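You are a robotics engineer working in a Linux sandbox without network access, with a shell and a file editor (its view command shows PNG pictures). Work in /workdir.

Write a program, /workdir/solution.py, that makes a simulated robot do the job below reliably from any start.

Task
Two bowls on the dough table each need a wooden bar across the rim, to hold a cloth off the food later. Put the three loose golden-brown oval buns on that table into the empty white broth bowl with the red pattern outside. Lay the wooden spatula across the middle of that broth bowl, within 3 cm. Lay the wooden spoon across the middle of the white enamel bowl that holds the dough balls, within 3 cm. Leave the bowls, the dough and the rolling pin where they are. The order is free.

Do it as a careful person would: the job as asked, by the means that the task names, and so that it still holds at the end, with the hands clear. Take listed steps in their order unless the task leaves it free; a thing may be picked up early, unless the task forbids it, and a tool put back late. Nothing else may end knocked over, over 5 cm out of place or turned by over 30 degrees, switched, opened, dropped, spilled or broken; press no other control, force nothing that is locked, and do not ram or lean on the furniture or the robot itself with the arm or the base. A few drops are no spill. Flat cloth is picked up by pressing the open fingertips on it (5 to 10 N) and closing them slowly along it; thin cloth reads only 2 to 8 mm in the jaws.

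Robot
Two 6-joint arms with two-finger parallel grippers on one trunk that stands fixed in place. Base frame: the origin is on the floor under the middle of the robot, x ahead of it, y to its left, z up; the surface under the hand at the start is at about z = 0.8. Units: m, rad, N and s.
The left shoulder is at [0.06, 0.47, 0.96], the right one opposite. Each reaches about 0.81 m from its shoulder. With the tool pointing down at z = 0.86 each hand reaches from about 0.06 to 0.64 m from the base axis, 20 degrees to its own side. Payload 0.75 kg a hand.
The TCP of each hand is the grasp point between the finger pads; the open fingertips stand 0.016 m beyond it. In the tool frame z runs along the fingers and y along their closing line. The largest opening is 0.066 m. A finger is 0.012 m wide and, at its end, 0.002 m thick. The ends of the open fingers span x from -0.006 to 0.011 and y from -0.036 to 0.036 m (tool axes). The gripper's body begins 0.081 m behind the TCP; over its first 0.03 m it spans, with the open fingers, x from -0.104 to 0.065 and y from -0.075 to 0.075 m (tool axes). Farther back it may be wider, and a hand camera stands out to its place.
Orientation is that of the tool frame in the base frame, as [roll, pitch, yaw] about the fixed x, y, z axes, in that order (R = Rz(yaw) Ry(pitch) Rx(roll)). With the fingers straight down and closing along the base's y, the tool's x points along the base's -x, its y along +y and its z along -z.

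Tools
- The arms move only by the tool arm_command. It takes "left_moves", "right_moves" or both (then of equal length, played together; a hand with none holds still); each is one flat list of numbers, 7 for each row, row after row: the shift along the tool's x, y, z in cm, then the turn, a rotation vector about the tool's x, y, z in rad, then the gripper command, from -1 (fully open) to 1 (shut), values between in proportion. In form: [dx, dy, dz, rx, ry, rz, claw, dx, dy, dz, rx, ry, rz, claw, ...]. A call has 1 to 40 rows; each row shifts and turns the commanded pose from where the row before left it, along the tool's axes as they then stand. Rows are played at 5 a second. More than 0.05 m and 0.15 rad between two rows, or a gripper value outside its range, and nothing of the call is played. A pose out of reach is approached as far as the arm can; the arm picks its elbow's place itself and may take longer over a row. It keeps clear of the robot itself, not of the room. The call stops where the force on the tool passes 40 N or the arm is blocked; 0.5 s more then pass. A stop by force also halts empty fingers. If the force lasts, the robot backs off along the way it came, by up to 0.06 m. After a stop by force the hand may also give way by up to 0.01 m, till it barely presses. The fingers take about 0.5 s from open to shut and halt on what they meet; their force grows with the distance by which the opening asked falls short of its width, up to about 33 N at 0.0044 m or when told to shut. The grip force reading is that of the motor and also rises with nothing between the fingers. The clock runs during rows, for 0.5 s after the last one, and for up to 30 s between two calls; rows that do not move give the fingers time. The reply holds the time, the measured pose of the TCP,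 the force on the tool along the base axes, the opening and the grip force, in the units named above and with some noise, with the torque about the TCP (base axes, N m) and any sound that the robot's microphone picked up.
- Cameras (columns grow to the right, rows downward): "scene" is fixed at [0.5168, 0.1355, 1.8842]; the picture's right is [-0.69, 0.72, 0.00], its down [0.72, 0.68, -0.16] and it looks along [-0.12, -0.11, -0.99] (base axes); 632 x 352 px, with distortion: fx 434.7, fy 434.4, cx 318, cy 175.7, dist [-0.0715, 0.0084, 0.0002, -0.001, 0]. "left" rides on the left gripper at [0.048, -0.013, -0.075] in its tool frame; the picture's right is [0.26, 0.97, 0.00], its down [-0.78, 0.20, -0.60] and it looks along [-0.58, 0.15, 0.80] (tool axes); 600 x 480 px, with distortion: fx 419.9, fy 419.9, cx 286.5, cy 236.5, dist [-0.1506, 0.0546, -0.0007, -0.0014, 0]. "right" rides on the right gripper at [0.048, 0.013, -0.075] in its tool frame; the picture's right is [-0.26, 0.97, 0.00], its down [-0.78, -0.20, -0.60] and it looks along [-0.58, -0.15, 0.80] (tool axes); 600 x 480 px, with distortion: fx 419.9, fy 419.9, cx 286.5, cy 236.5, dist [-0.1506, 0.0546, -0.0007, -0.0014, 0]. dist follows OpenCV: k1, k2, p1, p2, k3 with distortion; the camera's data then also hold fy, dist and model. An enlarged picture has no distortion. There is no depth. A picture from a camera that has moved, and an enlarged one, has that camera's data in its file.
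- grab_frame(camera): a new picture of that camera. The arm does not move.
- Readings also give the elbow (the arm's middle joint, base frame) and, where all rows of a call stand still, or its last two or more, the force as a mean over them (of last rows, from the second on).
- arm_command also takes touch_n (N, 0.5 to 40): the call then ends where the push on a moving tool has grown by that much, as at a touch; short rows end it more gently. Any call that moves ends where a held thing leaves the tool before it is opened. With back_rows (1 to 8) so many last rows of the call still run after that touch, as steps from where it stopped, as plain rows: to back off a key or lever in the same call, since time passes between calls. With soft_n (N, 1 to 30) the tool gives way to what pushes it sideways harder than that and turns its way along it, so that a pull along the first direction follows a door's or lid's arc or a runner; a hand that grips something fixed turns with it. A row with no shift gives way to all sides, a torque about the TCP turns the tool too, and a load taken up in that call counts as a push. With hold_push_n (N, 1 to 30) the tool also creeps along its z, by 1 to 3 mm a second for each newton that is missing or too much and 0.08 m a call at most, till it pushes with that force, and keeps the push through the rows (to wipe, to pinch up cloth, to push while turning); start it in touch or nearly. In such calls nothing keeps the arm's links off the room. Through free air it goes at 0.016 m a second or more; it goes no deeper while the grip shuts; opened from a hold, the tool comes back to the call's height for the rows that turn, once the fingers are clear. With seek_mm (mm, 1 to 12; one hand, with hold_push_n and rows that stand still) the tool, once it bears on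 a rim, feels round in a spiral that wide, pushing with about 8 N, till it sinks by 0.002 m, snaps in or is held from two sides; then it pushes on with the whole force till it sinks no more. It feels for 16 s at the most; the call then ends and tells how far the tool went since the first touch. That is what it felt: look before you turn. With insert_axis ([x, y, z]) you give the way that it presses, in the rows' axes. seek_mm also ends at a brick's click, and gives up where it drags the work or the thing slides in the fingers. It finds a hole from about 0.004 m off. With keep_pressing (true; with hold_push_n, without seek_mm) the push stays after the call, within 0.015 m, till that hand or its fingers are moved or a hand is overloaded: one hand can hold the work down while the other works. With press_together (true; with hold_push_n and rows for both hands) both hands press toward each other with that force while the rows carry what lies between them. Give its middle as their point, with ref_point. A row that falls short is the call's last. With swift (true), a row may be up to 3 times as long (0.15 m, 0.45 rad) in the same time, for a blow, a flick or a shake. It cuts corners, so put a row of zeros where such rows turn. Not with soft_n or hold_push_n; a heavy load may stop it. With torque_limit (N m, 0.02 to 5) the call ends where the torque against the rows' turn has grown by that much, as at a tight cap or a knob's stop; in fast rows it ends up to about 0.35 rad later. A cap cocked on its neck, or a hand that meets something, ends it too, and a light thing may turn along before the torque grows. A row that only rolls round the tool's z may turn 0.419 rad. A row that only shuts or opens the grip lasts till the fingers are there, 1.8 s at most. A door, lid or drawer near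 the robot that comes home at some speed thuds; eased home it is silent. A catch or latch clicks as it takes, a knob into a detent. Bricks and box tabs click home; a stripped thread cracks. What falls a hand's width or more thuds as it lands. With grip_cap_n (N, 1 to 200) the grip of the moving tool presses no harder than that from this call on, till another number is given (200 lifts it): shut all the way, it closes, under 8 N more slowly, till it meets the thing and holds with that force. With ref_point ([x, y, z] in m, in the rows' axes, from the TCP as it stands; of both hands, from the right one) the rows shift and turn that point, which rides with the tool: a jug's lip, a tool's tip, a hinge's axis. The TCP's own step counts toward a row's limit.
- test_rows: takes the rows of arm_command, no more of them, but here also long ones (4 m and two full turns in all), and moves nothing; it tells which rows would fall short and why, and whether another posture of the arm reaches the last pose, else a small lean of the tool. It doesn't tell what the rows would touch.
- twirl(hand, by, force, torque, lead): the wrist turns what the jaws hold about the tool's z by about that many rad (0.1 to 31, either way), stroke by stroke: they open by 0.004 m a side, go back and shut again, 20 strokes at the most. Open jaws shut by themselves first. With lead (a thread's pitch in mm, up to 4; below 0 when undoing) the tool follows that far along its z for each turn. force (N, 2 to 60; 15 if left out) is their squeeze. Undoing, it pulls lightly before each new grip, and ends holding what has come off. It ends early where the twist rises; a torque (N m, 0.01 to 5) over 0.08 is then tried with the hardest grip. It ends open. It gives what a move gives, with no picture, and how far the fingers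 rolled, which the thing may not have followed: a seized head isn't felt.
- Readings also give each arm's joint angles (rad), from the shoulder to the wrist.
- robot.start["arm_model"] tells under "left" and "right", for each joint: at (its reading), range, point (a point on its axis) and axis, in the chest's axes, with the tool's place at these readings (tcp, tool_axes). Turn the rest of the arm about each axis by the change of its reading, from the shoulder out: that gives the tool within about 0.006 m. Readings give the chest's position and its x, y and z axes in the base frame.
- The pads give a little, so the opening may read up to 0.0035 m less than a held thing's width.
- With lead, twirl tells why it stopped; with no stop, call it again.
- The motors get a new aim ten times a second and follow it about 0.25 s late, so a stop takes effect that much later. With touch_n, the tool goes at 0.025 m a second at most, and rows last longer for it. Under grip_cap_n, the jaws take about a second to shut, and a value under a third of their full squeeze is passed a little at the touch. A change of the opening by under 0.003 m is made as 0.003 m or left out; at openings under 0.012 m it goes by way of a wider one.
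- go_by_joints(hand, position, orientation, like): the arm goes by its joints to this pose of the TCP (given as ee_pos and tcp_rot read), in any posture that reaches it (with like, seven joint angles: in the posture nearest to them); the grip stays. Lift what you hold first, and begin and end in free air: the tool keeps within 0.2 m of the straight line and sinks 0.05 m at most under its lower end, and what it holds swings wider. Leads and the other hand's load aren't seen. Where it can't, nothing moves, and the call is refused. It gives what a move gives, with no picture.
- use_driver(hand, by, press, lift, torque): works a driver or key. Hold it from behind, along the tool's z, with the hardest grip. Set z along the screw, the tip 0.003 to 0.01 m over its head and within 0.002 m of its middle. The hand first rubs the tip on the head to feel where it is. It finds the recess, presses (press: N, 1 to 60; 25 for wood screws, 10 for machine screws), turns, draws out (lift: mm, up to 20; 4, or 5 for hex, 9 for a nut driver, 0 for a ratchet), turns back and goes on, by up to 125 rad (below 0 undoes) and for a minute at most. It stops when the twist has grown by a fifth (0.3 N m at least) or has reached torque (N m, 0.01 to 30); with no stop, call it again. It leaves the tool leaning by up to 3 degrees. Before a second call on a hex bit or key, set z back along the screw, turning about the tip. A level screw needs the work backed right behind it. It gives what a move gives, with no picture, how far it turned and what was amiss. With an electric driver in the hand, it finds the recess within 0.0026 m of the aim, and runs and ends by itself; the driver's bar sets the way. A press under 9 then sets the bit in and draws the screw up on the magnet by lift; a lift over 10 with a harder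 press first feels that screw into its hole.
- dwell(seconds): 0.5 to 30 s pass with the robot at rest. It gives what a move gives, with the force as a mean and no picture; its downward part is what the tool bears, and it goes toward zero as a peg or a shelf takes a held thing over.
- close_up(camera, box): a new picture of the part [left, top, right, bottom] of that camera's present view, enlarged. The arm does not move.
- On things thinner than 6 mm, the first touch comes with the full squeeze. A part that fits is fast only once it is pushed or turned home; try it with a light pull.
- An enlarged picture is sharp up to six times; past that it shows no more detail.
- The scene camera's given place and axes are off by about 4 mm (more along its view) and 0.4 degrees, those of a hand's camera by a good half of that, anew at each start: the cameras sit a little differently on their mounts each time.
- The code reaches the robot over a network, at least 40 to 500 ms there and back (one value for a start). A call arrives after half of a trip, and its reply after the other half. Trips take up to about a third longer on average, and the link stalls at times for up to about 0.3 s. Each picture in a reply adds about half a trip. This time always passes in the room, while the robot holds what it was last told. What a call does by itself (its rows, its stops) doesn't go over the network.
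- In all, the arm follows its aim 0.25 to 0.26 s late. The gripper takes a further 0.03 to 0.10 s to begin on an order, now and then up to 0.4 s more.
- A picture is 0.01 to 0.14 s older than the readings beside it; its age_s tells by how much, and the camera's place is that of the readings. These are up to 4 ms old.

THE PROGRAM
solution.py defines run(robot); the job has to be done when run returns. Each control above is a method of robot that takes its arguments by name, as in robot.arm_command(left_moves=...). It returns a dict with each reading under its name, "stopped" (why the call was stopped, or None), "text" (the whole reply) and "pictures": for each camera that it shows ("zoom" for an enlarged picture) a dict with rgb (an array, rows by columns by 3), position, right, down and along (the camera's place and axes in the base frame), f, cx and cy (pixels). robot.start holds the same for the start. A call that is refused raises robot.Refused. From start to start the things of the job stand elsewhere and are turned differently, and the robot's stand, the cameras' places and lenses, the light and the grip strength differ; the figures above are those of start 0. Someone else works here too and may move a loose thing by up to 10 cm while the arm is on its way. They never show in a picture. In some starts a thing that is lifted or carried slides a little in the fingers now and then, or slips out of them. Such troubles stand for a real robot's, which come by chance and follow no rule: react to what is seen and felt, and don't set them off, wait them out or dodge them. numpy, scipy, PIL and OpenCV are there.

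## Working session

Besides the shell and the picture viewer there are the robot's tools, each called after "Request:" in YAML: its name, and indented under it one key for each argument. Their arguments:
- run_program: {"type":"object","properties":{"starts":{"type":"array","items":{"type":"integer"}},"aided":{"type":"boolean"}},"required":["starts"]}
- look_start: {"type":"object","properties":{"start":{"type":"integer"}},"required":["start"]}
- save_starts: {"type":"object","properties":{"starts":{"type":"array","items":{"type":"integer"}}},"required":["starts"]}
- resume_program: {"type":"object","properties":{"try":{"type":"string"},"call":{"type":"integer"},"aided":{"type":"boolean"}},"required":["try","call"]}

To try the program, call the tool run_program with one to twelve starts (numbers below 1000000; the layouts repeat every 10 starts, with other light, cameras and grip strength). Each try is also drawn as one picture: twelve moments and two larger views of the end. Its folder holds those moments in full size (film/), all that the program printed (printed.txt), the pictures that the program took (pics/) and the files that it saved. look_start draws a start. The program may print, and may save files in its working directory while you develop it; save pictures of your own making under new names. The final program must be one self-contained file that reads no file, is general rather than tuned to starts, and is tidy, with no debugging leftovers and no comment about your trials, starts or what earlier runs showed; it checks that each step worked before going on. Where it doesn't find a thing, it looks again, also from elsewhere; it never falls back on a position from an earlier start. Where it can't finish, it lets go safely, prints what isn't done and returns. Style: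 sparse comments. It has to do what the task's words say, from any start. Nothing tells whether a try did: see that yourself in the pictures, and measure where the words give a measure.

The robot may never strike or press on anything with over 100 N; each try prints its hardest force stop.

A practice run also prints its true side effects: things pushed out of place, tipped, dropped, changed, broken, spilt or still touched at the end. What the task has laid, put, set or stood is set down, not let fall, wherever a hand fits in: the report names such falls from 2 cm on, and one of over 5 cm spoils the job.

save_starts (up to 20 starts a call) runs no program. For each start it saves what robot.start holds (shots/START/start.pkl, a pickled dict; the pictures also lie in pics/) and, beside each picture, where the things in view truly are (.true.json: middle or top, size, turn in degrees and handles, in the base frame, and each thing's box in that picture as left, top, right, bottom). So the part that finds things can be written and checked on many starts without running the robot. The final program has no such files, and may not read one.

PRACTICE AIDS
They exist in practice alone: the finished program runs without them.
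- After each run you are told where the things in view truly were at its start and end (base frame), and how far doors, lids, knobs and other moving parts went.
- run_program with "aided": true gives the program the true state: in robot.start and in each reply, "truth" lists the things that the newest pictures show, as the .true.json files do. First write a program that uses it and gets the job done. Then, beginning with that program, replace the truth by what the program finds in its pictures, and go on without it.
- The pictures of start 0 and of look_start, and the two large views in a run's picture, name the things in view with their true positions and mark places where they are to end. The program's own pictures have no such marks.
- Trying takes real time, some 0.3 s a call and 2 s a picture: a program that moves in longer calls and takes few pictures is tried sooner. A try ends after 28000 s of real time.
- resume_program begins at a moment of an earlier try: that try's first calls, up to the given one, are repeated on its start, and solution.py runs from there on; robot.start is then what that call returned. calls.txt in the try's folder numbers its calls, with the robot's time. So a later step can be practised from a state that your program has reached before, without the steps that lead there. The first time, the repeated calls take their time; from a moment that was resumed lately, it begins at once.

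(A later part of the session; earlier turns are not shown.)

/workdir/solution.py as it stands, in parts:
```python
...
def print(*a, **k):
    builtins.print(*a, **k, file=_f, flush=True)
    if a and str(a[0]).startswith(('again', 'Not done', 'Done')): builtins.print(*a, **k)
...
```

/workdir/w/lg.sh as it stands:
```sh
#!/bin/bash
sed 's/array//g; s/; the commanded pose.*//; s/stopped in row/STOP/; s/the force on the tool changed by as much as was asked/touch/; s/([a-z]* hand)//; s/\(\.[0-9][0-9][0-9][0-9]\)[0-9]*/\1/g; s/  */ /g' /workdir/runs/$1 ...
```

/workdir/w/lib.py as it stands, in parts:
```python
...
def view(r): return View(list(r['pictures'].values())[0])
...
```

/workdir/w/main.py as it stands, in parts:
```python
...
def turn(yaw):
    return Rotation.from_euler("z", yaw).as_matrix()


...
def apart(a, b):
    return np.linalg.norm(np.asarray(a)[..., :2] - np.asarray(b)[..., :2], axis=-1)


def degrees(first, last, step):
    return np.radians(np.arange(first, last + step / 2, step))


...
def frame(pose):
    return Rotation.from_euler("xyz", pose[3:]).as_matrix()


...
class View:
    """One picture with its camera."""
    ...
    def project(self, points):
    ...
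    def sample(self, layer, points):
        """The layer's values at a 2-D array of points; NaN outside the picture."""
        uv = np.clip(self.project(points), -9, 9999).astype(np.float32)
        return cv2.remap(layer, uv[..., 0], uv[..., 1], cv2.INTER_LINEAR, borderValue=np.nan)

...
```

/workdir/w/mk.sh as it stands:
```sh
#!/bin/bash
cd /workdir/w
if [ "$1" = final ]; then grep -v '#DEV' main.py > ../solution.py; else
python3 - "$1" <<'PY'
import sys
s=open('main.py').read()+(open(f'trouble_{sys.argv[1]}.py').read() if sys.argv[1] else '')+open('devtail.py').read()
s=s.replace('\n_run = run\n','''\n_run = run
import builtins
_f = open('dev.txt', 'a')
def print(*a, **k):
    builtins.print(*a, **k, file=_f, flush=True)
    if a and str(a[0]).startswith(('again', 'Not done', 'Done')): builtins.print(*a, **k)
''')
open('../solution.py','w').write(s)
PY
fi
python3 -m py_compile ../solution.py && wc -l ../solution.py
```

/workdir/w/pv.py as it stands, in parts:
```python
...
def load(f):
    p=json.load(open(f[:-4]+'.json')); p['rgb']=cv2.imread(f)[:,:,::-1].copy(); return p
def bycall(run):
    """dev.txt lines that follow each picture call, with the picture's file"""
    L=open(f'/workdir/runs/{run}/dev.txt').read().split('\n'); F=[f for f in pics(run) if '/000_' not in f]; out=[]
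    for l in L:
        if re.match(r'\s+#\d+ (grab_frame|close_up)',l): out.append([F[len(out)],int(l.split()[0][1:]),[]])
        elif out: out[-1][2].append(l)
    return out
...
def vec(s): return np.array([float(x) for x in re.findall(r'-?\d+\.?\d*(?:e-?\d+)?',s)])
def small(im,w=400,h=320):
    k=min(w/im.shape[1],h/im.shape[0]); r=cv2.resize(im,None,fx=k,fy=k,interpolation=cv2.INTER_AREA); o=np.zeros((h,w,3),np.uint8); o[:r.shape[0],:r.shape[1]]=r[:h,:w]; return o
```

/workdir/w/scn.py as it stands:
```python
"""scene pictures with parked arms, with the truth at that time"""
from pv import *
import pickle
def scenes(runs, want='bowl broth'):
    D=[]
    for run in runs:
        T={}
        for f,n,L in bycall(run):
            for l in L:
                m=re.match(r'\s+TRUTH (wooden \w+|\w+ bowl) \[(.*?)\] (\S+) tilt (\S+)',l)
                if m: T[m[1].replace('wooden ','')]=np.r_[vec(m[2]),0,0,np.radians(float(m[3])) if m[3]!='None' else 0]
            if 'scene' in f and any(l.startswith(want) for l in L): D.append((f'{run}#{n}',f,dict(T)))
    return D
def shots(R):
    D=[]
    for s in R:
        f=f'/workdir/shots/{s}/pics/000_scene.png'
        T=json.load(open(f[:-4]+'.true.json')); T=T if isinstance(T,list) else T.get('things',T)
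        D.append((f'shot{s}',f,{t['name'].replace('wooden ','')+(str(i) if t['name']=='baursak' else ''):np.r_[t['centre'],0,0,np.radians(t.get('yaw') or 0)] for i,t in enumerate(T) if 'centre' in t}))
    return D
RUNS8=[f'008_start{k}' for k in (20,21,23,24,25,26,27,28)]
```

Request:
run_program:
  starts: [40,41,42,44,45,46]
  aided: true

```text
start 40: the program ran to its end; ended at 449 s after 365 calls; force stops 0; side effects: baursak on the floor; wooden spatula was let fall 5 cm into its place; picture: runs/011_start40/film.png
truly, at the start (base frame, m): baursak middle [0.321, 0.209, 0.814], turned -10.0 degrees; broth bowl middle [0.5, 0.16, 0.836], turned 90.0 degrees; baursak middle [0.366, 0.0, 0.814], turned -35.0 degrees; baursak middle [0.373, 0.066, 0.814], turned 1.0 degrees; wooden spoon middle [0.444, -0.303, 0.808], turned -180.0 degrees; enamel bowl middle [0.53, -0.06, 0.835], turned 90.0 degrees; wooden spatula middle [0.412, 0.32, 0.806], turned -180.0 degrees; chilled dough ball middle [0.487, -0.085, 0.821], turned 90.0 degrees; chilled dough ball middle [0.53, -0.025, 0.82], turned 90.0 degrees; chilled dough ball middle [0.573, -0.085, 0.822], turned 90.0 degrees; rolling pin middle [0.625, 0.24, 0.824], turned -90.0 degrees
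truly, at the end (base frame, m): broth bowl middle [0.499, 0.162, 0.836], turned 91.0 degrees; baursak middle [0.477, 0.183, 0.834], turned -24.0 degrees; baursak middle [0.505, 0.156, 0.822], turned 93.0 degrees; wooden spoon middle [0.535, -0.043, 0.878], turned -174.0 degrees; enamel bowl middle [0.533, -0.055, 0.835], turned 85.0 degrees; wooden spatula middle [0.506, 0.159, 0.877], turned 180.0 degrees
truly, parts that move: rusk mill crank turns from 0 (shut) to 360 (open) degrees: 0 at the start, 0 to 0 on the way, 0 at the end; wafer iron switch turns from -12 (shut) to 12 (open) degrees: -12 at the start, -12 to -12 on the way, -12 at the end; dough roller crank turns from 0 (shut) to 360 (open) degrees: -0 at the start, -0 to -0 on the way, -0 at the end
again: induced drop
again: the bun is not where it was
again: the bun is not where it was
again: the bun is not where it was
again: the bun is not where it was
again: the bun is not where it was
again: the bun is not where it was
again: the bun is not where it was
again: the bun is not where it was
again: the bun is not where it was
again: induced drop
again: induced drop
Not done: buns

start 41: the program ran to its end; ended at 365 s after 247 calls; force stops 0; side effects: wooden spoon was let fall 5 cm into its place; picture: runs/011_start41/film.png
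truly, at the start (base frame, m): baursak middle [0.349, 0.148, 0.814], turned 155.0 degrees; broth bowl middle [0.519, 0.222, 0.836], turned 170.0 degrees; baursak middle [0.422, -0.046, 0.814], turned -31.0 degrees; baursak middle [0.381, 0.065, 0.814], turned -121.0 degrees; wooden spoon middle [0.442, -0.259, 0.808], turned -180.0 degrees; enamel bowl middle [0.58, -0.06, 0.835], turned 90.0 degrees; wooden spatula middle [0.438, 0.415, 0.806], turned -180.0 degrees; chilled dough ball middle [0.537, -0.085, 0.821], turned 90.0 degrees; chilled dough ball middle [0.58, -0.025, 0.82], turned 90.0 degrees; chilled dough ball middle [0.623, -0.085, 0.822], turned 90.0 degrees
truly, at the end (base frame, m): baursak middle [0.532, 0.222, 0.822], turned 103.0 degrees; broth bowl middle [0.519, 0.222, 0.836], turned 170.0 degrees; baursak middle [0.502, 0.197, 0.827], turned 58.0 degrees; baursak middle [0.497, 0.239, 0.826], turned -75.0 degrees; wooden spoon middle [0.572, -0.07, 0.878], turned -162.0 degrees; enamel bowl middle [0.58, -0.06, 0.835], turned 90.0 degrees; wooden spatula middle [0.524, 0.223, 0.877], turned -160.0 degrees
truly, parts that move: wafer iron switch turns from -12 (shut) to 12 (open) degrees: -12 at the start, -12 to -12 on the way, -12 at the end; dough roller crank turns from 0 (shut) to 360 (open) degrees: -0 at the start, -0 to -0 on the way, -0 at the end
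again: induced drop
again: induced drop
again: induced drop
Done.

start 42: the program ran to its end; ended at 608 s after 399 calls; force stops 0; side effects: baursak on the floor; wooden spoon was let fall 4 cm into its place; wooden spatula was let fall 4 cm into its place; picture: runs/011_start42/film.png
truly, at the start (base frame, m): baursak middle [0.335, 0.154, 0.814], turned 95.0 degrees; broth bowl middle [0.493, 0.142, 0.836], turned 179.0 degrees; baursak middle [0.312, -0.144, 0.814], turned 69.0 degrees; baursak middle [0.338, 0.057, 0.814], turned 4.0 degrees; wooden spoon middle [0.45, -0.353, 0.808], turned 180.0 degrees; enamel bowl middle [0.53, -0.06, 0.835], turned 90.0 degrees; wooden spatula middle [0.422, 0.313, 0.806], turned -180.0 degrees; chilled dough ball middle [0.487, -0.085, 0.821], turned 90.0 degrees; chilled dough ball middle [0.53, -0.025, 0.82], turned 90.0 degrees; chilled dough ball middle [0.573, -0.085, 0.822], turned 90.0 degrees; rolling pin middle [0.625, 0.24, 0.824], turned -90.0 degrees; lump of dough middle [0.646, -0.243, 0.821]
truly, at the end (base frame, m): broth bowl middle [0.493, 0.142, 0.836], turned 179.0 degrees; baursak middle [0.469, 0.156, 0.825], turned 123.0 degrees; baursak middle [0.507, 0.132, 0.822], turned -26.0 degrees; wooden spoon middle [0.53, -0.063, 0.878], turned -171.0 degrees; enamel bowl middle [0.53, -0.06, 0.835], turned 90.0 degrees; wooden spatula middle [0.44, 0.166, 0.879], turned 179.0 degrees
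truly, parts that move: dough roller crank turns from 0 (shut) to 360 (open) degrees: -0 at the start, -0 to -0 on the way, -0 at the end; rusk mill crank turns from 0 (shut) to 360 (open) degrees: 0 at the start, 0 to 0 on the way, 0 at the end; wafer iron switch turns from -12 (shut) to 12 (open) degrees: -12 at the start, -12 to -12 on the way, -12 at the end; wafer iron lid turns from 0 (shut) to 100 (open) degrees: -0 at the start, -0 to -0 on the way, -0 at the end
again: induced drop
again: the bun is not where it was
again: the bun is not where it was
again: the bun is not where it was
again: the bun is not where it was
again: the bun is out of reach
again: the bun is out of reach
again: the bun is not where it was
again: the bun is not where it was
again: the bun has been moved
again: induced drop
again: the handle is not where it was
again: the handle is not where it was
again: the handle is not where it was
again: induced drop
again: the handle is not where it was
again: the handle is not where it was
again: the handle is not where it was
again: the handle is not where it was
Not done: buns, spatula

start 44: the program ran to its end; ended at 493 s after 351 calls; force stops 0; side effects: spatula on the floor; picture: runs/011_start44/film.png
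truly, at the start (base frame, m): baursak middle [0.405, 0.182, 0.814], turned -14.0 degrees; broth bowl middle [0.55, 0.11, 0.836], turned 90.0 degrees; baursak middle [0.34, 0.049, 0.814], turned 90.0 degrees; baursak middle [0.357, 0.115, 0.814], turned -172.0 degrees; wooden spoon middle [0.587, -0.39, 0.808], turned -180.0 degrees; enamel bowl middle [0.58, -0.11, 0.835], turned 90.0 degrees; wooden spatula middle [0.47, 0.311, 0.806], turned -180.0 degrees; chilled dough ball middle [0.537, -0.135, 0.821], turned 90.0 degrees; chilled dough ball middle [0.58, -0.075, 0.82], turned 90.0 degrees; chilled dough ball middle [0.623, -0.135, 0.822], turned 90.0 degrees
truly, at the end (base frame, m): baursak middle [0.56, 0.09, 0.824], turned 132.0 degrees; broth bowl middle [0.548, 0.109, 0.836], turned 88.0 degrees; baursak middle [0.565, 0.129, 0.829], turned 145.0 degrees; baursak middle [0.529, 0.122, 0.827], turned 132.0 degrees; wooden spoon middle [0.599, -0.104, 0.877], turned -165.0 degrees; enamel bowl middle [0.579, -0.109, 0.835], turned 91.0 degrees; wooden spatula middle [0.092, 0.381, 0.006], turned 46.0 degrees
truly, parts that move: rusk mill crank turns from 0 (shut) to 360 (open) degrees: 0 at the start, 0 to 0 on the way, 0 at the end; dough roller crank turns from 0 (shut) to 360 (open) degrees: -0 at the start, -0 to -0 on the way, -0 at the end; wafer iron switch turns from -12 (shut) to 12 (open) degrees: -12 at the start, -12 to -12 on the way, -12 at the end; wafer iron lid turns from 0 (shut) to 100 (open) degrees: -0 at the start, -0 to -0 on the way, -0 at the end
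again: induced drop
again: induced drop
again: the spatula is not in sight
again: the spatula is not in sight
again: the spatula is not in sight
again: induced drop
again: the spatula is out of reach
again: the spatula is out of reach
again: the spatula is out of reach
again: the spatula is out of reach
Not done: spatula

start 45: the program ran to its end; ended at 491 s after 363 calls; force stops 0; side effects: none; picture: runs/011_start45/film.png
truly, at the start (base frame, m): baursak middle [0.328, 0.182, 0.814], turned -44.0 degrees; broth bowl middle [0.499, 0.172, 0.836], turned -175.0 degrees; baursak middle [0.325, -0.095, 0.814], turned -96.0 degrees; baursak middle [0.351, 0.102, 0.814], turned -27.0 degrees; wooden spoon middle [0.438, -0.248, 0.808], turned 180.0 degrees; enamel bowl middle [0.53, -0.06, 0.835], turned 90.0 degrees; wooden spatula middle [0.44, 0.332, 0.806], turned -180.0 degrees; chilled dough ball middle [0.487, -0.085, 0.821], turned 90.0 degrees; chilled dough ball middle [0.53, -0.025, 0.82], turned 90.0 degrees; chilled dough ball middle [0.573, -0.085, 0.822], turned 90.0 degrees; rolling pin middle [0.625, 0.24, 0.824], turned -90.0 degrees
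truly, at the end (base frame, m): baursak middle [0.519, 0.138, 0.822], turned -89.0 degrees; broth bowl middle [0.497, 0.139, 0.836], turned 168.0 degrees; baursak middle [0.485, 0.119, 0.83], turned -128.0 degrees; baursak middle [0.483, 0.158, 0.825], turned -54.0 degrees; wooden spoon middle [0.536, -0.059, 0.878], turned -166.0 degrees; enamel bowl middle [0.53, -0.06, 0.835], turned 90.0 degrees; wooden spatula middle [0.507, 0.135, 0.877], turned 159.0 degrees
truly, parts that move: rusk mill crank turns from 0 (shut) to 360 (open) degrees: 0 at the start, 0 to 0 on the way, 0 at the end; wafer iron switch turns from -12 (shut) to 12 (open) degrees: -12 at the start, -12 to -12 on the way, -12 at the end; dough roller crank turns from 0 (shut) to 360 (open) degrees: -0 at the start, -0 to -0 on the way, -0 at the end
again: induced drop
again: it slipped out of the fingers
again: induced drop
again: the handle is not where it was
again: the spatula is not in sight
again: induced drop
Done.

start 46: the program ran to its end; ended at 560 s after 419 calls; force stops 0; side effects: baursak on the floor; picture: runs/011_start46/film.png
truly, at the start (base frame, m): baursak middle [0.323, 0.166, 0.814], turned -169.0 degrees; broth bowl middle [0.5, 0.11, 0.836], turned 90.0 degrees; baursak middle [0.311, -0.054, 0.814], turned 3.0 degrees; baursak middle [0.347, 0.04, 0.814], turned -88.0 degrees; wooden spoon middle [0.412, -0.298, 0.808], turned 180.0 degrees; enamel bowl middle [0.53, -0.11, 0.835], turned 90.0 degrees; wooden spatula middle [0.42, 0.316, 0.806], turned -180.0 degrees; chilled dough ball middle [0.487, -0.135, 0.821], turned 90.0 degrees; chilled dough ball middle [0.53, -0.075, 0.82], turned 90.0 degrees; chilled dough ball middle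 [0.573, -0.135, 0.822], turned 90.0 degrees; rolling pin middle [0.625, 0.19, 0.824], turned -90.0 degrees
truly, at the end (base frame, m): baursak middle [0.392, -0.058, 0.014], turned 3.0 degrees; broth bowl middle [0.5, 0.11, 0.836], turned 90.0 degrees; baursak middle [0.479, 0.126, 0.825], turned -4.0 degrees; baursak middle [0.515, 0.1, 0.822], turned -32.0 degrees; wooden spoon middle [0.536, -0.115, 0.878], turned -168.0 degrees; enamel bowl middle [0.533, -0.108, 0.835], turned 99.0 degrees; wooden spatula middle [0.509, 0.11, 0.877], turned -170.0 degrees
truly, parts that move: rusk mill crank turns from 0 (shut) to 360 (open) degrees: 0 at the start, 0 to 0 on the way, 0 at the end; dough roller crank turns from 0 (shut) to 360 (open) degrees: -0 at the start, -0 to -0 on the way, -0 at the end; wafer iron switch turns from -12 (shut) to 12 (open) degrees: -12 at the start, -12 to -12 on the way, -12 at the end; wafer iron lid turns from 0 (shut) to 100 (open) degrees: -0 at the start, -0 to -0 on the way, -0 at the end; kitchen scale tare button slides from 0 (shut) to 2 (open) mm: -0 at the start, -0 to -0 on the way, -0 at the end
again: induced drop
again: the bun has been moved
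again: the bun has been moved
again: the bun is not where it was
again: the bun is not where it was
again: the bun has been moved
again: the bun has been moved
again: the bun has been moved
again: the bun is not where it was
again: the bun is not where it was
again: the handle is not where it was
again: induced drop
again: induced drop
again: the handle is not where it was
Not done: buns
```

```bash
cd /workdir/w; ./mk.sh; grep -c "induced" ../solution.py; python3 sm.py 011 | cut -c1-250 | sed -n '/start42/,$p' | awk '!/start44/{print} /start44/{print}' | head -90
```

```text
836 ../solution.py
0
== 011_start42
 f.94/.73 f.64/.97 c0.00
 plan 0.4 -52 0 s13/1.05 s1/1.05 take#19l z0.820 w40 >> induced drop #23
 c0.00
 plan 0.1 -8 0 s3/0.93 s1/0.96 take#41l z0.817 w36 low N -2 c1.15
 plan 1.6 -82 35 s5/0.83 s7/0.91 take#84l z0.819 w37 low N -3 c2.27
 plan 2.9 -105 0 >> the bun is not where it was #123
 c2.27
 plan 3.2 -68 10 >> the bun is not where it was #140
 c2.27
 plan 2.5 -45 10 >> the bun is not where it was #157
 c2.27
 plan 3.1 -105 0 >> the bun is not where it was #174
 c2.27
 >> the bun is out of reach #194
 c2.27
 >> the bun is out of reach #212
 c2.27
 plan 3.1 -105 0 >> the bun is not where it was #227
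 c2.27
 plan 3.0 -105 0 >> the bun is not where it was #244
 c2.27
 plan 2.3 8 35 s193/0.37 >> the bun has been moved #264
 f.93/.74 plan 0.0 2 -180 s6/0.61 s1/0.72 low N -1 take#282l z0.816 w10 >> induced drop #286
 f.77/.65 plan 0.0 30 170 s1/0.20 >> the handle is not where it was #293
 f.76/.65 plan 0.0 30 170 s2/0.20 >> the handle is not where it was #300
 f.77/.65 plan 0.0 30 170 s1/0.21 >> the handle is not where it was #307
 f.63/.97 plan 0.4 22 -170 s8/0.59 s2/0.65 low N +2 take#325r z0.819 w10 >> induced drop #329
 f.74/.97 plan 0.4 22 -170 s8/0.75 s2/0.70 low N -6 take#348r z0.879 w8 held[-3 -11 0.72|-3 -11 0.72|true -1 -11 t2] low T -0
 f.71/.97 f.71/.97 f.77/.65 plan 0.0 30 170 s1/0.21 >> the handle is not where it was #369
 f.71/.97 f.76/.64 plan 0.0 30 170 s1/0.20 >> the handle is not where it was #377
 f.72/.97 f.76/.64 plan 0.0 30 170 s2/0.20 >> the handle is not where it was #385
 f.70/.97 f.77/.64 plan 0.0 30 170 s2/0.20 >> the handle is not where it was #393
 f.71/.97
== 011_start44
 f.98/.78 f.66/.99 c0.00
 plan 0.3 -0 0 s9/1.06 s2/1.04 take#20l z0.818 w36 >> induced drop #24
 c0.00
 plan 0.1 -82 0 s6/1.15 s1/1.14 take#41l z0.818 w36 low N +2 c1.09
 plan 0.6 38 0 s7/1.03 s3/1.02 take#83l z0.819 w38 low N +1 c2.11
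 plan 0.1 -90 0 s4/1.07 s1/1.06 take#125l z0.819 w36 low N +10 c2.86
 f.98/.79 plan 0.4 20 -180 s0/0.64 s1/0.75 low N +2 take#162l z0.819 w10 >> induced drop #166
 f.65/.99 f.41/.36 f.34/.36 f.54/.61 f.67/.96 f.61/.66 f.59/.63 f.38/.38 f.64/.78 f.61/.65 f.54/.63 f.60/.72 f.35/.36 f.37/.34 f.26/.26 f.27/.29 f.53/.52 f.57/.53 f.45/.46 f.33/.31 f.42/.43 f.30/.29 f.45/.44 f.44/.45 f.54/.52 f.57/.52 f.50/.46 f.46/.
 f.65/.99 f.40/.36 f.33/.36 f.55/.55 f.67/.96 f.60/.66 f.59/.63 f.38/.38 f.65/.78 f.61/.65 f.55/.63 f.43/.43 f.36/.35 f.37/.34 f.26/.26 f.36/.35 f.50/.50 f.55/.58 f.46/.46 f.31/.26 f.46/.47 f.42/.45 f.46/.46 f.31/.32 f.57/.58 f.56/.49 f.50/.55 f.46/.
 f.66/.99 f.41/.37 f.33/.35 f.54/.55 f.67/.96 f.51/.50 f.38/.38 f.42/.41 f.65/.78 f.61/.65 f.56/.62 f.42/.42 f.35/.35 f.37/.34 f.26/.26 f.28/.28 f.52/.52 f.56/.53 f.41/.43 f.39/.42 f.43/.45 f.45/.46 f.28/.30 f.45/.44 f.55/.55 f.48/.51 f.49/.51 f.47/.
 f.66/.99 plan 0.4 22 -170 s5/0.55 s2/0.61 low N +1 take#245r z0.819 w10 >> induced drop #249
 f.72/.92 plan 2.5 27 -165 s2/0.57 s2/0.48 low N +4 take#265r z0.888 w10 held[+13 -5 0.75|+15 -4 0.76|true +3 -3 t11] low T -2
 f.75/1.00 f.75/1.00 f.64/.70 f.40/.37 f.34/.35 f.54/.65 f.28/.32 f.40/.42 f.42/.41 f.76/.99 f.63/.46 f.63/.78 f.54/.56 f.37/.35 f.37/.34 f.27/.27 f.45/.47 f.51/.50 f.56/.58 f.46/.46 f.31/.25 f.44/.46 f.41/.44 f.29/.26 f.42/.40 f.85/.72 >> the spatul
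 f.75/1.00 f.60/.73 f.65/.69 f.40/.36 f.54/.64 f.30/.33 f.42/.42 f.41/.42 f.76/.99 f.63/.45 f.63/.78 f.54/.54 f.36/.36 f.37/.34 f.26/.27 f.45/.47 f.51/.50 f.56/.54 f.45/.45 f.46/.45 f.43/.45 f.46/.46 f.28/.30 f.43/.43 f.85/.73 >> the spatula is out o
 f.75/1.00 f.65/.73 f.65/.68 f.41/.36 f.54/.64 f.42/.42 f.41/.43 f.28/.34 f.76/.99 f.62/.45 f.63/.78 f.55/.56 f.37/.36 f.37/.34 f.26/.26 f.45/.47 f.53/.54 f.56/.50 f.30/.30 f.40/.42 f.41/.45 f.45/.46 f.30/.30 f.42/.44 f.86/.73 >> the spatula is out o
 f.75/1.00 f.64/.73 f.65/.69 f.41/.37 f.53/.64 f.29/.34 f.41/.42 f.42/.42 f.76/.99 f.65/.45 >> the spatula is out of reach #341
 f.75/1.00
== 011_start45
 f.58/.99 f.97/.73 f.58/.99 c0.00
 plan 0.0 -52 0 s16/1.01 s1/0.99 take#20l z0.819 w37 >> induced drop #24
 c0.00
 plan 1.5 -45 25 s2/0.86 s2/0.79 take#43l z0.820 w36 low N +1 c0.96
 plan 0.1 -30 0 s3/1.00 s2/0.98 take#84l z0.820 w38 low N -2 c2.21
 plan 1.0 -90 25 s2/0.85 s1/0.85 take#120l z0.820 w38 low N -4 c3.12
 f.61/.99 f.97/.73 plan 0.0 0 -180 s5/0.56 s0/0.66 low N -1 take#162l z0.816 w10 !!#163 [0.408 0.336 0.931] in row 9 (left hand): the held thing left the tool >> it slipped out of the fingers #163
 f.61/.99 f.97/.71 plan 0.0 0 -180 s5/0.58 s0/0.69 low N -1 take#182l z0.816 w10 >> induced drop #186
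 f.77/.88 f.61/.99 f.66/.65 plan 2.4 10 0 s56/0.19 >> the handle is not where it was #195
 f.77/.89 f.58/.99 f.66/.66 f.51/.50 f.64/.96 f.57/.62 f.44/.58 f.48/.62 f.71/.78 f.65/.89 f.65/.65 f.49/.47 f.77/.87 f.65/.66 f.50/.49 f.44/.45 f.82/.83 f.64/.65 f.38/.38 f.35/.46 f.35/.36 f.39/.41 f.33/.29 f.46/.46 f.65/.88 f.54/.60 f.57/.56 f.64/.
 f.76/.88 plan 3.3 40 135 s2/0.50 s1/0.60 low N -6 take#238l z0.878 w10 >> induced drop #242
 f.98/.78 f.61/.99 plan 0.4 20 -165 s17/0.62 s1/0.65 low N -0 take#262r z0.817 w10 held[-5 -20 0.78|-5 -20 0.78|true -5 -19 t4] low T +6
 f.68/.99 f.94/.72 plan 1.2 25 160 s1/0.79 s0/0.73 low N -6 take#298l z0.875 w10 held[-2 -4 0.70|+11 -6 0.66|true -1 -3 t20] low T -4
 f.73/.99 f.90/.67 f.73/.99 plan 0.4 20 -165 s15/0.86 s1/0.84 low N -9 take#343r z0.878 w10 held[-4 -20 0.78|-4 -20 0.78|true -4 -19 t11] low T +1
 f.73/1.00
== 011_start46
 f.95/.73 f.68/.97 c0.00
 plan 0.1 -0 0 s13/1.02 s1/1.00 take#19l z0.818 w37 >> induced drop #23
 c0.00
 plan 0.1 -90 0 s7/1.00 s2/0.98 take#41l z0.819 w38 low N +2 c1.09
 plan 0.7 -22 15 s2/1.00 s0/0.91 take#85l z0.818 w37 low N -3 c2.16
 plan 3.2 -0 35 s66/0.72 >> the bun has been moved #127
 c2.16
 plan 3.1 -0 35 s66/0.72 >> the bun has been moved #147
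 c2.16
 plan 0.9 -60 15 >> the bun is not where it was #164
 c2.17
 plan 0.7 -60 15 >> the bun is not where it was #181
 c2.17
 plan 3.2 -0 35 s65/0.71 >> the bun has been moved #201
 c2.16
 plan 3.1 -0 35 s67/0.71 >> the bun has been moved #221
 c2.16
 plan 3.1 -0 35 s67/0.72 >> the bun has been moved #241
 c2.17
 plan 0.9 -60 15 >> the bun is not where it was #258
 c2.16
```

```bash
cd /workdir/w; ./lg.sh 011_start46 130 | grep -n "TRUTH baursak\|again\|sight bun\|^buns\|bun plan" | head -40
```

```text
3: TRUTH baursak [0.323, 0.166, 0.814] -169.0 tilt 0 [0.8, 0.829]
5: TRUTH baursak [0.311, -0.054, 0.814] 3.0 tilt 0 [0.8, 0.829]
6: TRUTH baursak [0.347, 0.04, 0.814] -88.0 tilt 0 [0.8, 0.829]
12:buns [ 0.298 -0.0607 3.0301] [ 0.3119 0.1601 -2.9754] [0.3341 0.034 1.5193]
17:buns [ 0.298 -0.0607 3.002 ] [ 0.3118 0.1599 -3.0095] [0.334 0.034 1.5374]
19:bun plan [ 0.3138 0.1609 0.818 0. 0. -3.0163] left 0.1481 [-0. 0.]
22:sight bun [0.3259 0.1665 0.8194] 1.0177 -175.8611 guess [0.3138 0.1609 0.8145] offset [0. 0. 0.]
24:sight bun [0.3247 0.1668 0.818 ] 0.9993 -175.4942 guess [0.3259 0.1665 0.8145] offset [0. 0. 0.]
35:again: induced drop
39: TRUTH baursak [0.392, -0.058, 0.014] 3.0 tilt 180 [0.0, 0.029]
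42:buns [ 0.298 -0.0608 3.008 ] [0.3341 0.0341 1.5159]
44:bun plan [0.3358 0.0349 0.818 0. 0. 1.4885] left 0.0914 [-90. 0.]
47:sight bun [0.3422 0.0317 0.8183] 1.0034 91.4723 guess [0.3358 0.0349 0.8145] offset [0.0109 0.0059 0. ]
50:sight bun [0.3401 0.031 0.8167] 0.9774 91.3660 guess [0.3422 0.0317 0.8145] offset [0.0109 0.0059 0. ]
62: TRUTH baursak [0.508, 0.105, 0.893] -37.0 tilt 14 [0.873, 0.913]
89: TRUTH baursak [0.512, 0.103, 0.822] -37.0 tilt 0 [0.808, 0.837]
92:buns [ 0.2981 -0.0608 3.0162]
94:bun plan [ 0.2994 -0.0597 0.818 0. 0. 3.065 ] left 0.7333 [-22.5 15. ]
97:sight bun [ 0.2987 -0.0621 0.8177] 0.9960 176.3128 guess [ 0.2994 -0.0597 0.8145] offset [0.013 0.0039 0. ]
99:sight bun [ 0.2986 -0.0624 0.8136] 0.9112 170.5853 guess [ 0.2987 -0.0621 0.8145] offset [0.013 0.0039 0. ]
112: TRUTH baursak [0.476, 0.13, 0.898] -19.0 tilt 9 [0.88, 0.917]
135: TRUTH baursak [0.479, 0.126, 0.825] -4.0 tilt 31 [0.797, 0.853]
136: TRUTH baursak [0.515, 0.1, 0.822] -32.0 tilt 0 [0.808, 0.837]
139:buns
147:bun plan [ 0.7632 -0.4091 0.818 0. 0. 2.586 ] right 3.1853 [-0. 35.]
150:sight bun [ 0.8277 -0.3955 0.8019] 0.7165 179.9337 guess [ 0.7632 -0.4091 0.8145] offset [0.0122 0.002 0. ]
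151:again: the bun has been moved
156:buns
164:bun plan [ 0.7627 -0.4096 0.818 0. 0. 2.6054] right 3.1416 [-0. 35.]
167:sight bun [ 0.8267 -0.3949 0.8024] 0.7239 -179.0416 guess [ 0.7627 -0.4096 0.8145] offset [0.0122 0.002 0. ]
168:again: the bun has been moved
173:buns
179:bun plan [0.612 0.2674 0.818 0. 0. 1.5799] left 0.8700 [-60. 15.]
182:again: the bun is not where it was
187:buns
193:bun plan [0.6143 0.2681 0.818 0. 0. 1.8315] left 0.7317 [-60. 15.]
196:again: the bun is not where it was
201:buns
209:bun plan [ 0.7645 -0.4099 0.818 0. 0. 2.6033] right 3.2285 [-0. 35.]
212:sight bun [ 0.8281 -0.395 0.8015] 0.7120 -179.3982 guess [ 0.7645 -0.4099 0.8145] offset [0.0122 0.002 0. ]
```

```bash
cd /workdir/w; cat > t21.py <<'E'
from scn import *
def at(run,n,mark=None):
    f,_,L=[b for b in bycall(run) if b[1]>=n][0]; p=load(f); v=M.View(p); im=p['rgb']
    if mark is not None:
        u=v.project(np.array(mark)).astype(int); cv2.circle(im,tuple(int(a) for a in u),28,(0,0,255),2)
    return small(im,400,320)
if __name__=='__main__':
    ims=[at('011_start42',293),at('011_start45',190),at('011_start45',196),at('011_start46',128),at('011_start46',165),at('011_start42',124),at('011_start45',244),at('011_start45',283)]
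    cv2.imwrite('/tmp/a.png',np.vstack([np.hstack(ims[:4]),np.hstack(ims[4:])])[:,:,::-1])
E
python3 t21.py; ./lg.sh 011_start45 150 | grep "TRUTH broth\|TRUTH wooden spat\|again\|bar plan" | head -40;  grep "bun plan" ../runs/011_start42/dev.txt | cut -c1-40 | tail -7
```

```text
 TRUTH broth bowl [0.499, 0.172, 0.836] -175.0 tilt 0 [0.8, 0.873]
 TRUTH wooden spatula [0.44, 0.332, 0.806] -180.0 tilt 0 [0.8, 0.811]
again: induced drop
bar plan left 0.0013 [ 0. -180.]
again: it slipped out of the fingers
 TRUTH wooden spatula [0.422, 0.335, 0.806] 179.0 tilt 0 [0.8, 0.811]
bar plan left 0.0039 [ 0. -180.]
again: induced drop
 TRUTH wooden spatula [0.481, 0.203, 0.879] 179.0 tilt 27 [0.86, 0.897]
bar plan left 2.3604 [10. 0.]
again: the handle is not where it was
 TRUTH wooden spatula [0.481, 0.202, 0.879] 180.0 tilt 27 [0.86, 0.897]
again: the spatula is not in sight
bar plan left 3.3468 [ 40. 135.]
again: induced drop
 TRUTH broth bowl [0.497, 0.139, 0.836] 168.0 tilt 0 [0.8, 0.873]
 TRUTH wooden spatula [0.493, -0.031, 0.875] 134.0 tilt 9 [0.862, 0.888]
bar plan right 0.4262 [ 20. -165.]
 TRUTH wooden spatula [0.493, -0.03, 0.875] 134.0 tilt 18 [0.858, 0.892]
 TRUTH wooden spatula [0.491, -0.026, 0.874] 134.0 tilt 10 [0.858, 0.891]
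bar plan left 1.2165 [ 25.4059 160. ]
 TRUTH wooden spatula [0.505, 0.14, 0.899] 159.0 tilt 20 [0.846, 0.951]
 TRUTH wooden spatula [0.507, 0.135, 0.877] 159.0 tilt 11 [0.862, 0.892]
bar plan right 0.4256 [ 20. -165.]
bun plan [0.5934 0.3216 0.818  0.     0.
bun plan [0.593  0.3199 0.818  0.     0.
bun plan [0.5934 0.3115 0.818  0.     0.
bun plan [0.5941 0.3205 0.818  0.     0.
bun plan [0.5927 0.3202 0.818  0.     0.
bun plan [0.5931 0.3209 0.818  0.     0.
bun plan [ 0.7322 -0.3234  0.818   0.   
```

View /tmp/a.png

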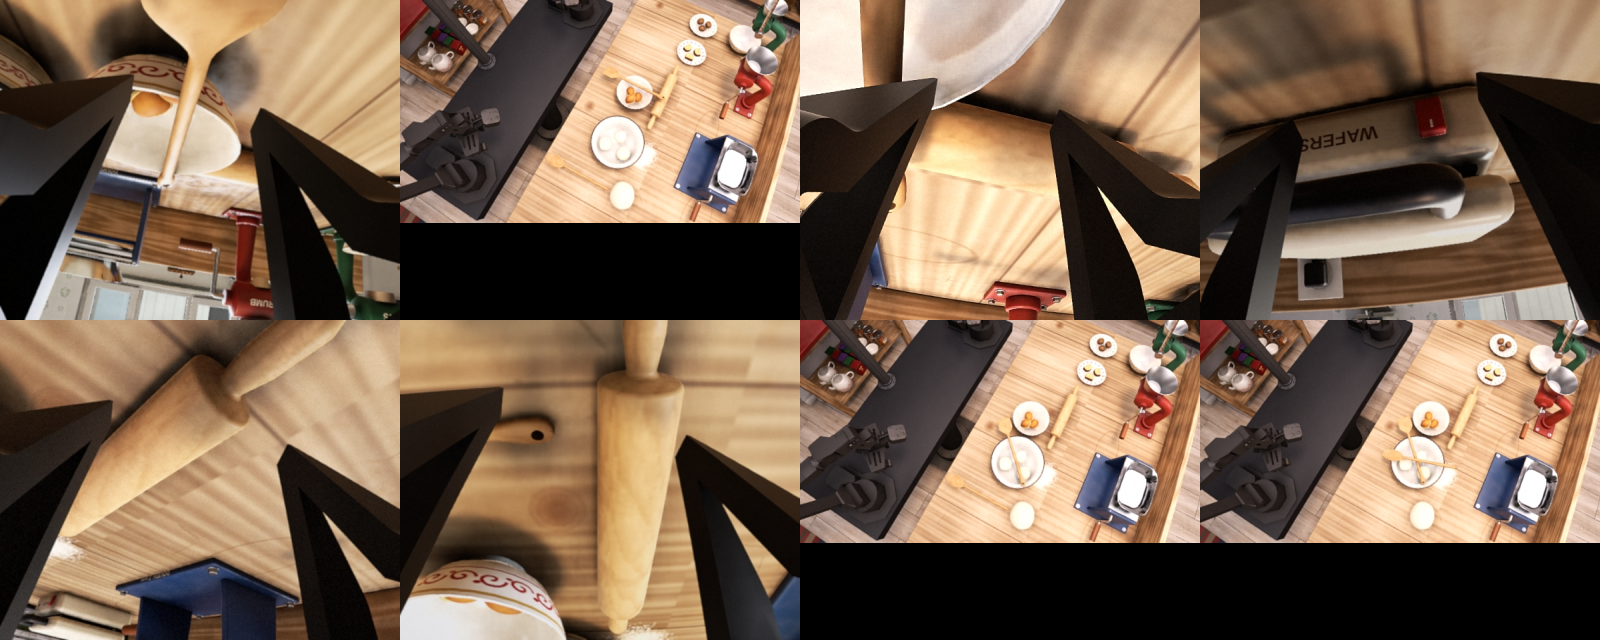

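```bash
cd /workdir/w; cat > t22.py <<'E'
from scn import *
import warnings; warnings.simplefilter('ignore')
from main import *
from multiprocessing import Pool
cv2.setNumThreads(1)
def sightings(runs):
    D=[]
    for run in runs:
        pose=None
        for f,n,L in bycall(run):
            for l in L:
                if l.startswith('find'):
                    name=l.split()[1]; x=vec(l.split(f"'{name}':")[1]); pose=np.r_[x[:3],0,x[3],x[4]]
                if l.startswith('sight handle'):
                    x=vec(l.split('guess')[1]); m=vec(l); D.append((f'{run[-3:]}#{n}',f,x[:3],x[3:6],pose,m[:3],m[3]))
    return D
def hn(view,guess,pose,lo,hi,soft,step=0.0005):
    across=np.arange(-0.06,0.06,step); best=(guess,0.0)
    for skew in degrees(-12,12,1):
        way,side,_=(turn(skew)@frame(pose)).T
        strip=guess+np.linspace(lo,hi,33)[:,None,None]*way+across[:,None]*side
        shade=view.sample(view.yellow,strip)
        rise=np.nan_to_num(np.tanh((shade[:,4:]-shade[:,:-4])/soft)).mean(0)
        for cells in range(14,36):
            pair=np.sqrt(np.maximum(rise[:-cells],0)*np.maximum(-rise[cells:],0))
            if pair.max()>best[1]: best=(guess+(across[pair.argmax()+2]+cells*step/2)*side,pair.max())
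    return best
C=[(-.035,.035,.25),(-.06,.02,.25),(-.08,.02,.25),(-.06,.02,.15),(-.10,.02,.15)]
def one(d):
    tag,f,g,off,pose,m,c=d; v=View(load(f),off); r=[hn(v,g,pose,*k) for k in C]
    # the same picture with the handle out of the searched band
    z=[max(hn(v,g+s*0.085*frame(pose)[:,1],pose,*k)[1] for s in(-1,1)) for k in C]
    return [(apart(a,m)*1000,b,q) for (a,b),q in zip(r,z)]
if __name__=='__main__':
    D=sightings([d.split('/')[-1] for d in sorted(glob.glob('../runs/01[01]_*'))])
    with Pool(2) as p: R=np.array(p.map(one,D))
    c=np.array([d[6] for d in D]); good=c>0.3; np.set_printoptions(precision=2,linewidth=200)
    print(len(D),[D[i][0] for i in np.where(~good)[0]])
    for i,k in enumerate(C): print(k,'good',np.sort(R[good,i,1])[[0,1,2,5,20]],'shift',np.sort(R[good,i,0])[-3:],'| bad',R[~good,i,1],'| none',np.sort(R[:,i,2])[[-20,-5,-3,-2,-1]])
E
time python3 t22.py
```

```text
90 ['t39#127', 't40#261', 't42#294', 't42#301', 't42#308', 't42#370', 't42#378', 't42#386', 't42#394', 't45#196', 't46#285', 't46#376', 't46#379']
(-0.035, 0.035, 0.25) good [0.34 0.34 0.37 0.54 0.59] shift [0.26 0.28 0.3 ] | bad [0.23 0.29 0.2  0.2  0.19 0.2  0.19 0.19 0.19 0.2  0.07 0.26 0.13] | none [0.11 0.16 0.21 0.27 0.34]
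(-0.06, 0.02, 0.25) good [0.46 0.51 0.52 0.58 0.65] shift [0.31 0.33 0.59] | bad [0.38 0.47 0.33 0.34 0.32 0.32 0.34 0.32 0.33 0.15 0.09 0.28 0.16] | none [0.14 0.23 0.25 0.25 0.38]
(-0.08, 0.02, 0.25) good [0.44 0.47 0.54 0.57 0.64] shift [0.52 0.52 0.53] | bad [0.44 0.51 0.36 0.36 0.35 0.36 0.35 0.34 0.35 0.12 0.11 0.22 0.16] | none [0.15 0.23 0.25 0.25 0.38]
(-0.06, 0.02, 0.15) good [0.58 0.65 0.69 0.79 0.86] shift [0.51 0.53 0.59] | bad [0.5  0.5  0.44 0.45 0.43 0.43 0.45 0.43 0.43 0.2  0.14 0.39 0.22] | none [0.2  0.3  0.33 0.34 0.55]
(-0.1, 0.02, 0.15) good [0.5  0.6  0.67 0.77 0.83] shift [0.54 0.76 0.8 ] | bad [0.62 0.56 0.47 0.48 0.46 0.47 0.46 0.46 0.46 0.14 0.17 0.25 0.22] | none [0.22 0.37 0.39 0.4  0.52]
real	0m11.623s
user	0m21.168s
sys	0m0.382s
```

```bash
cd /workdir/w; ./lg.sh 011_start46 190 | sed -n '/#279 /,$p' | grep "TRUTH wooden\|TRUTH enamel\|again\|bar plan\|sight h\|^find spoon" | cut -c1-190 | head -32; cat > t23.py <<'E'
from t21 import *
ims=[at('011_start46',285),at('011_start46',372),at('011_start46',376),at('011_start46',379)]
cv2.imwrite('/tmp/a.png',np.hstack(ims)[:,:,::-1])
E
python3 t23.py
```

```text
(no output)
```

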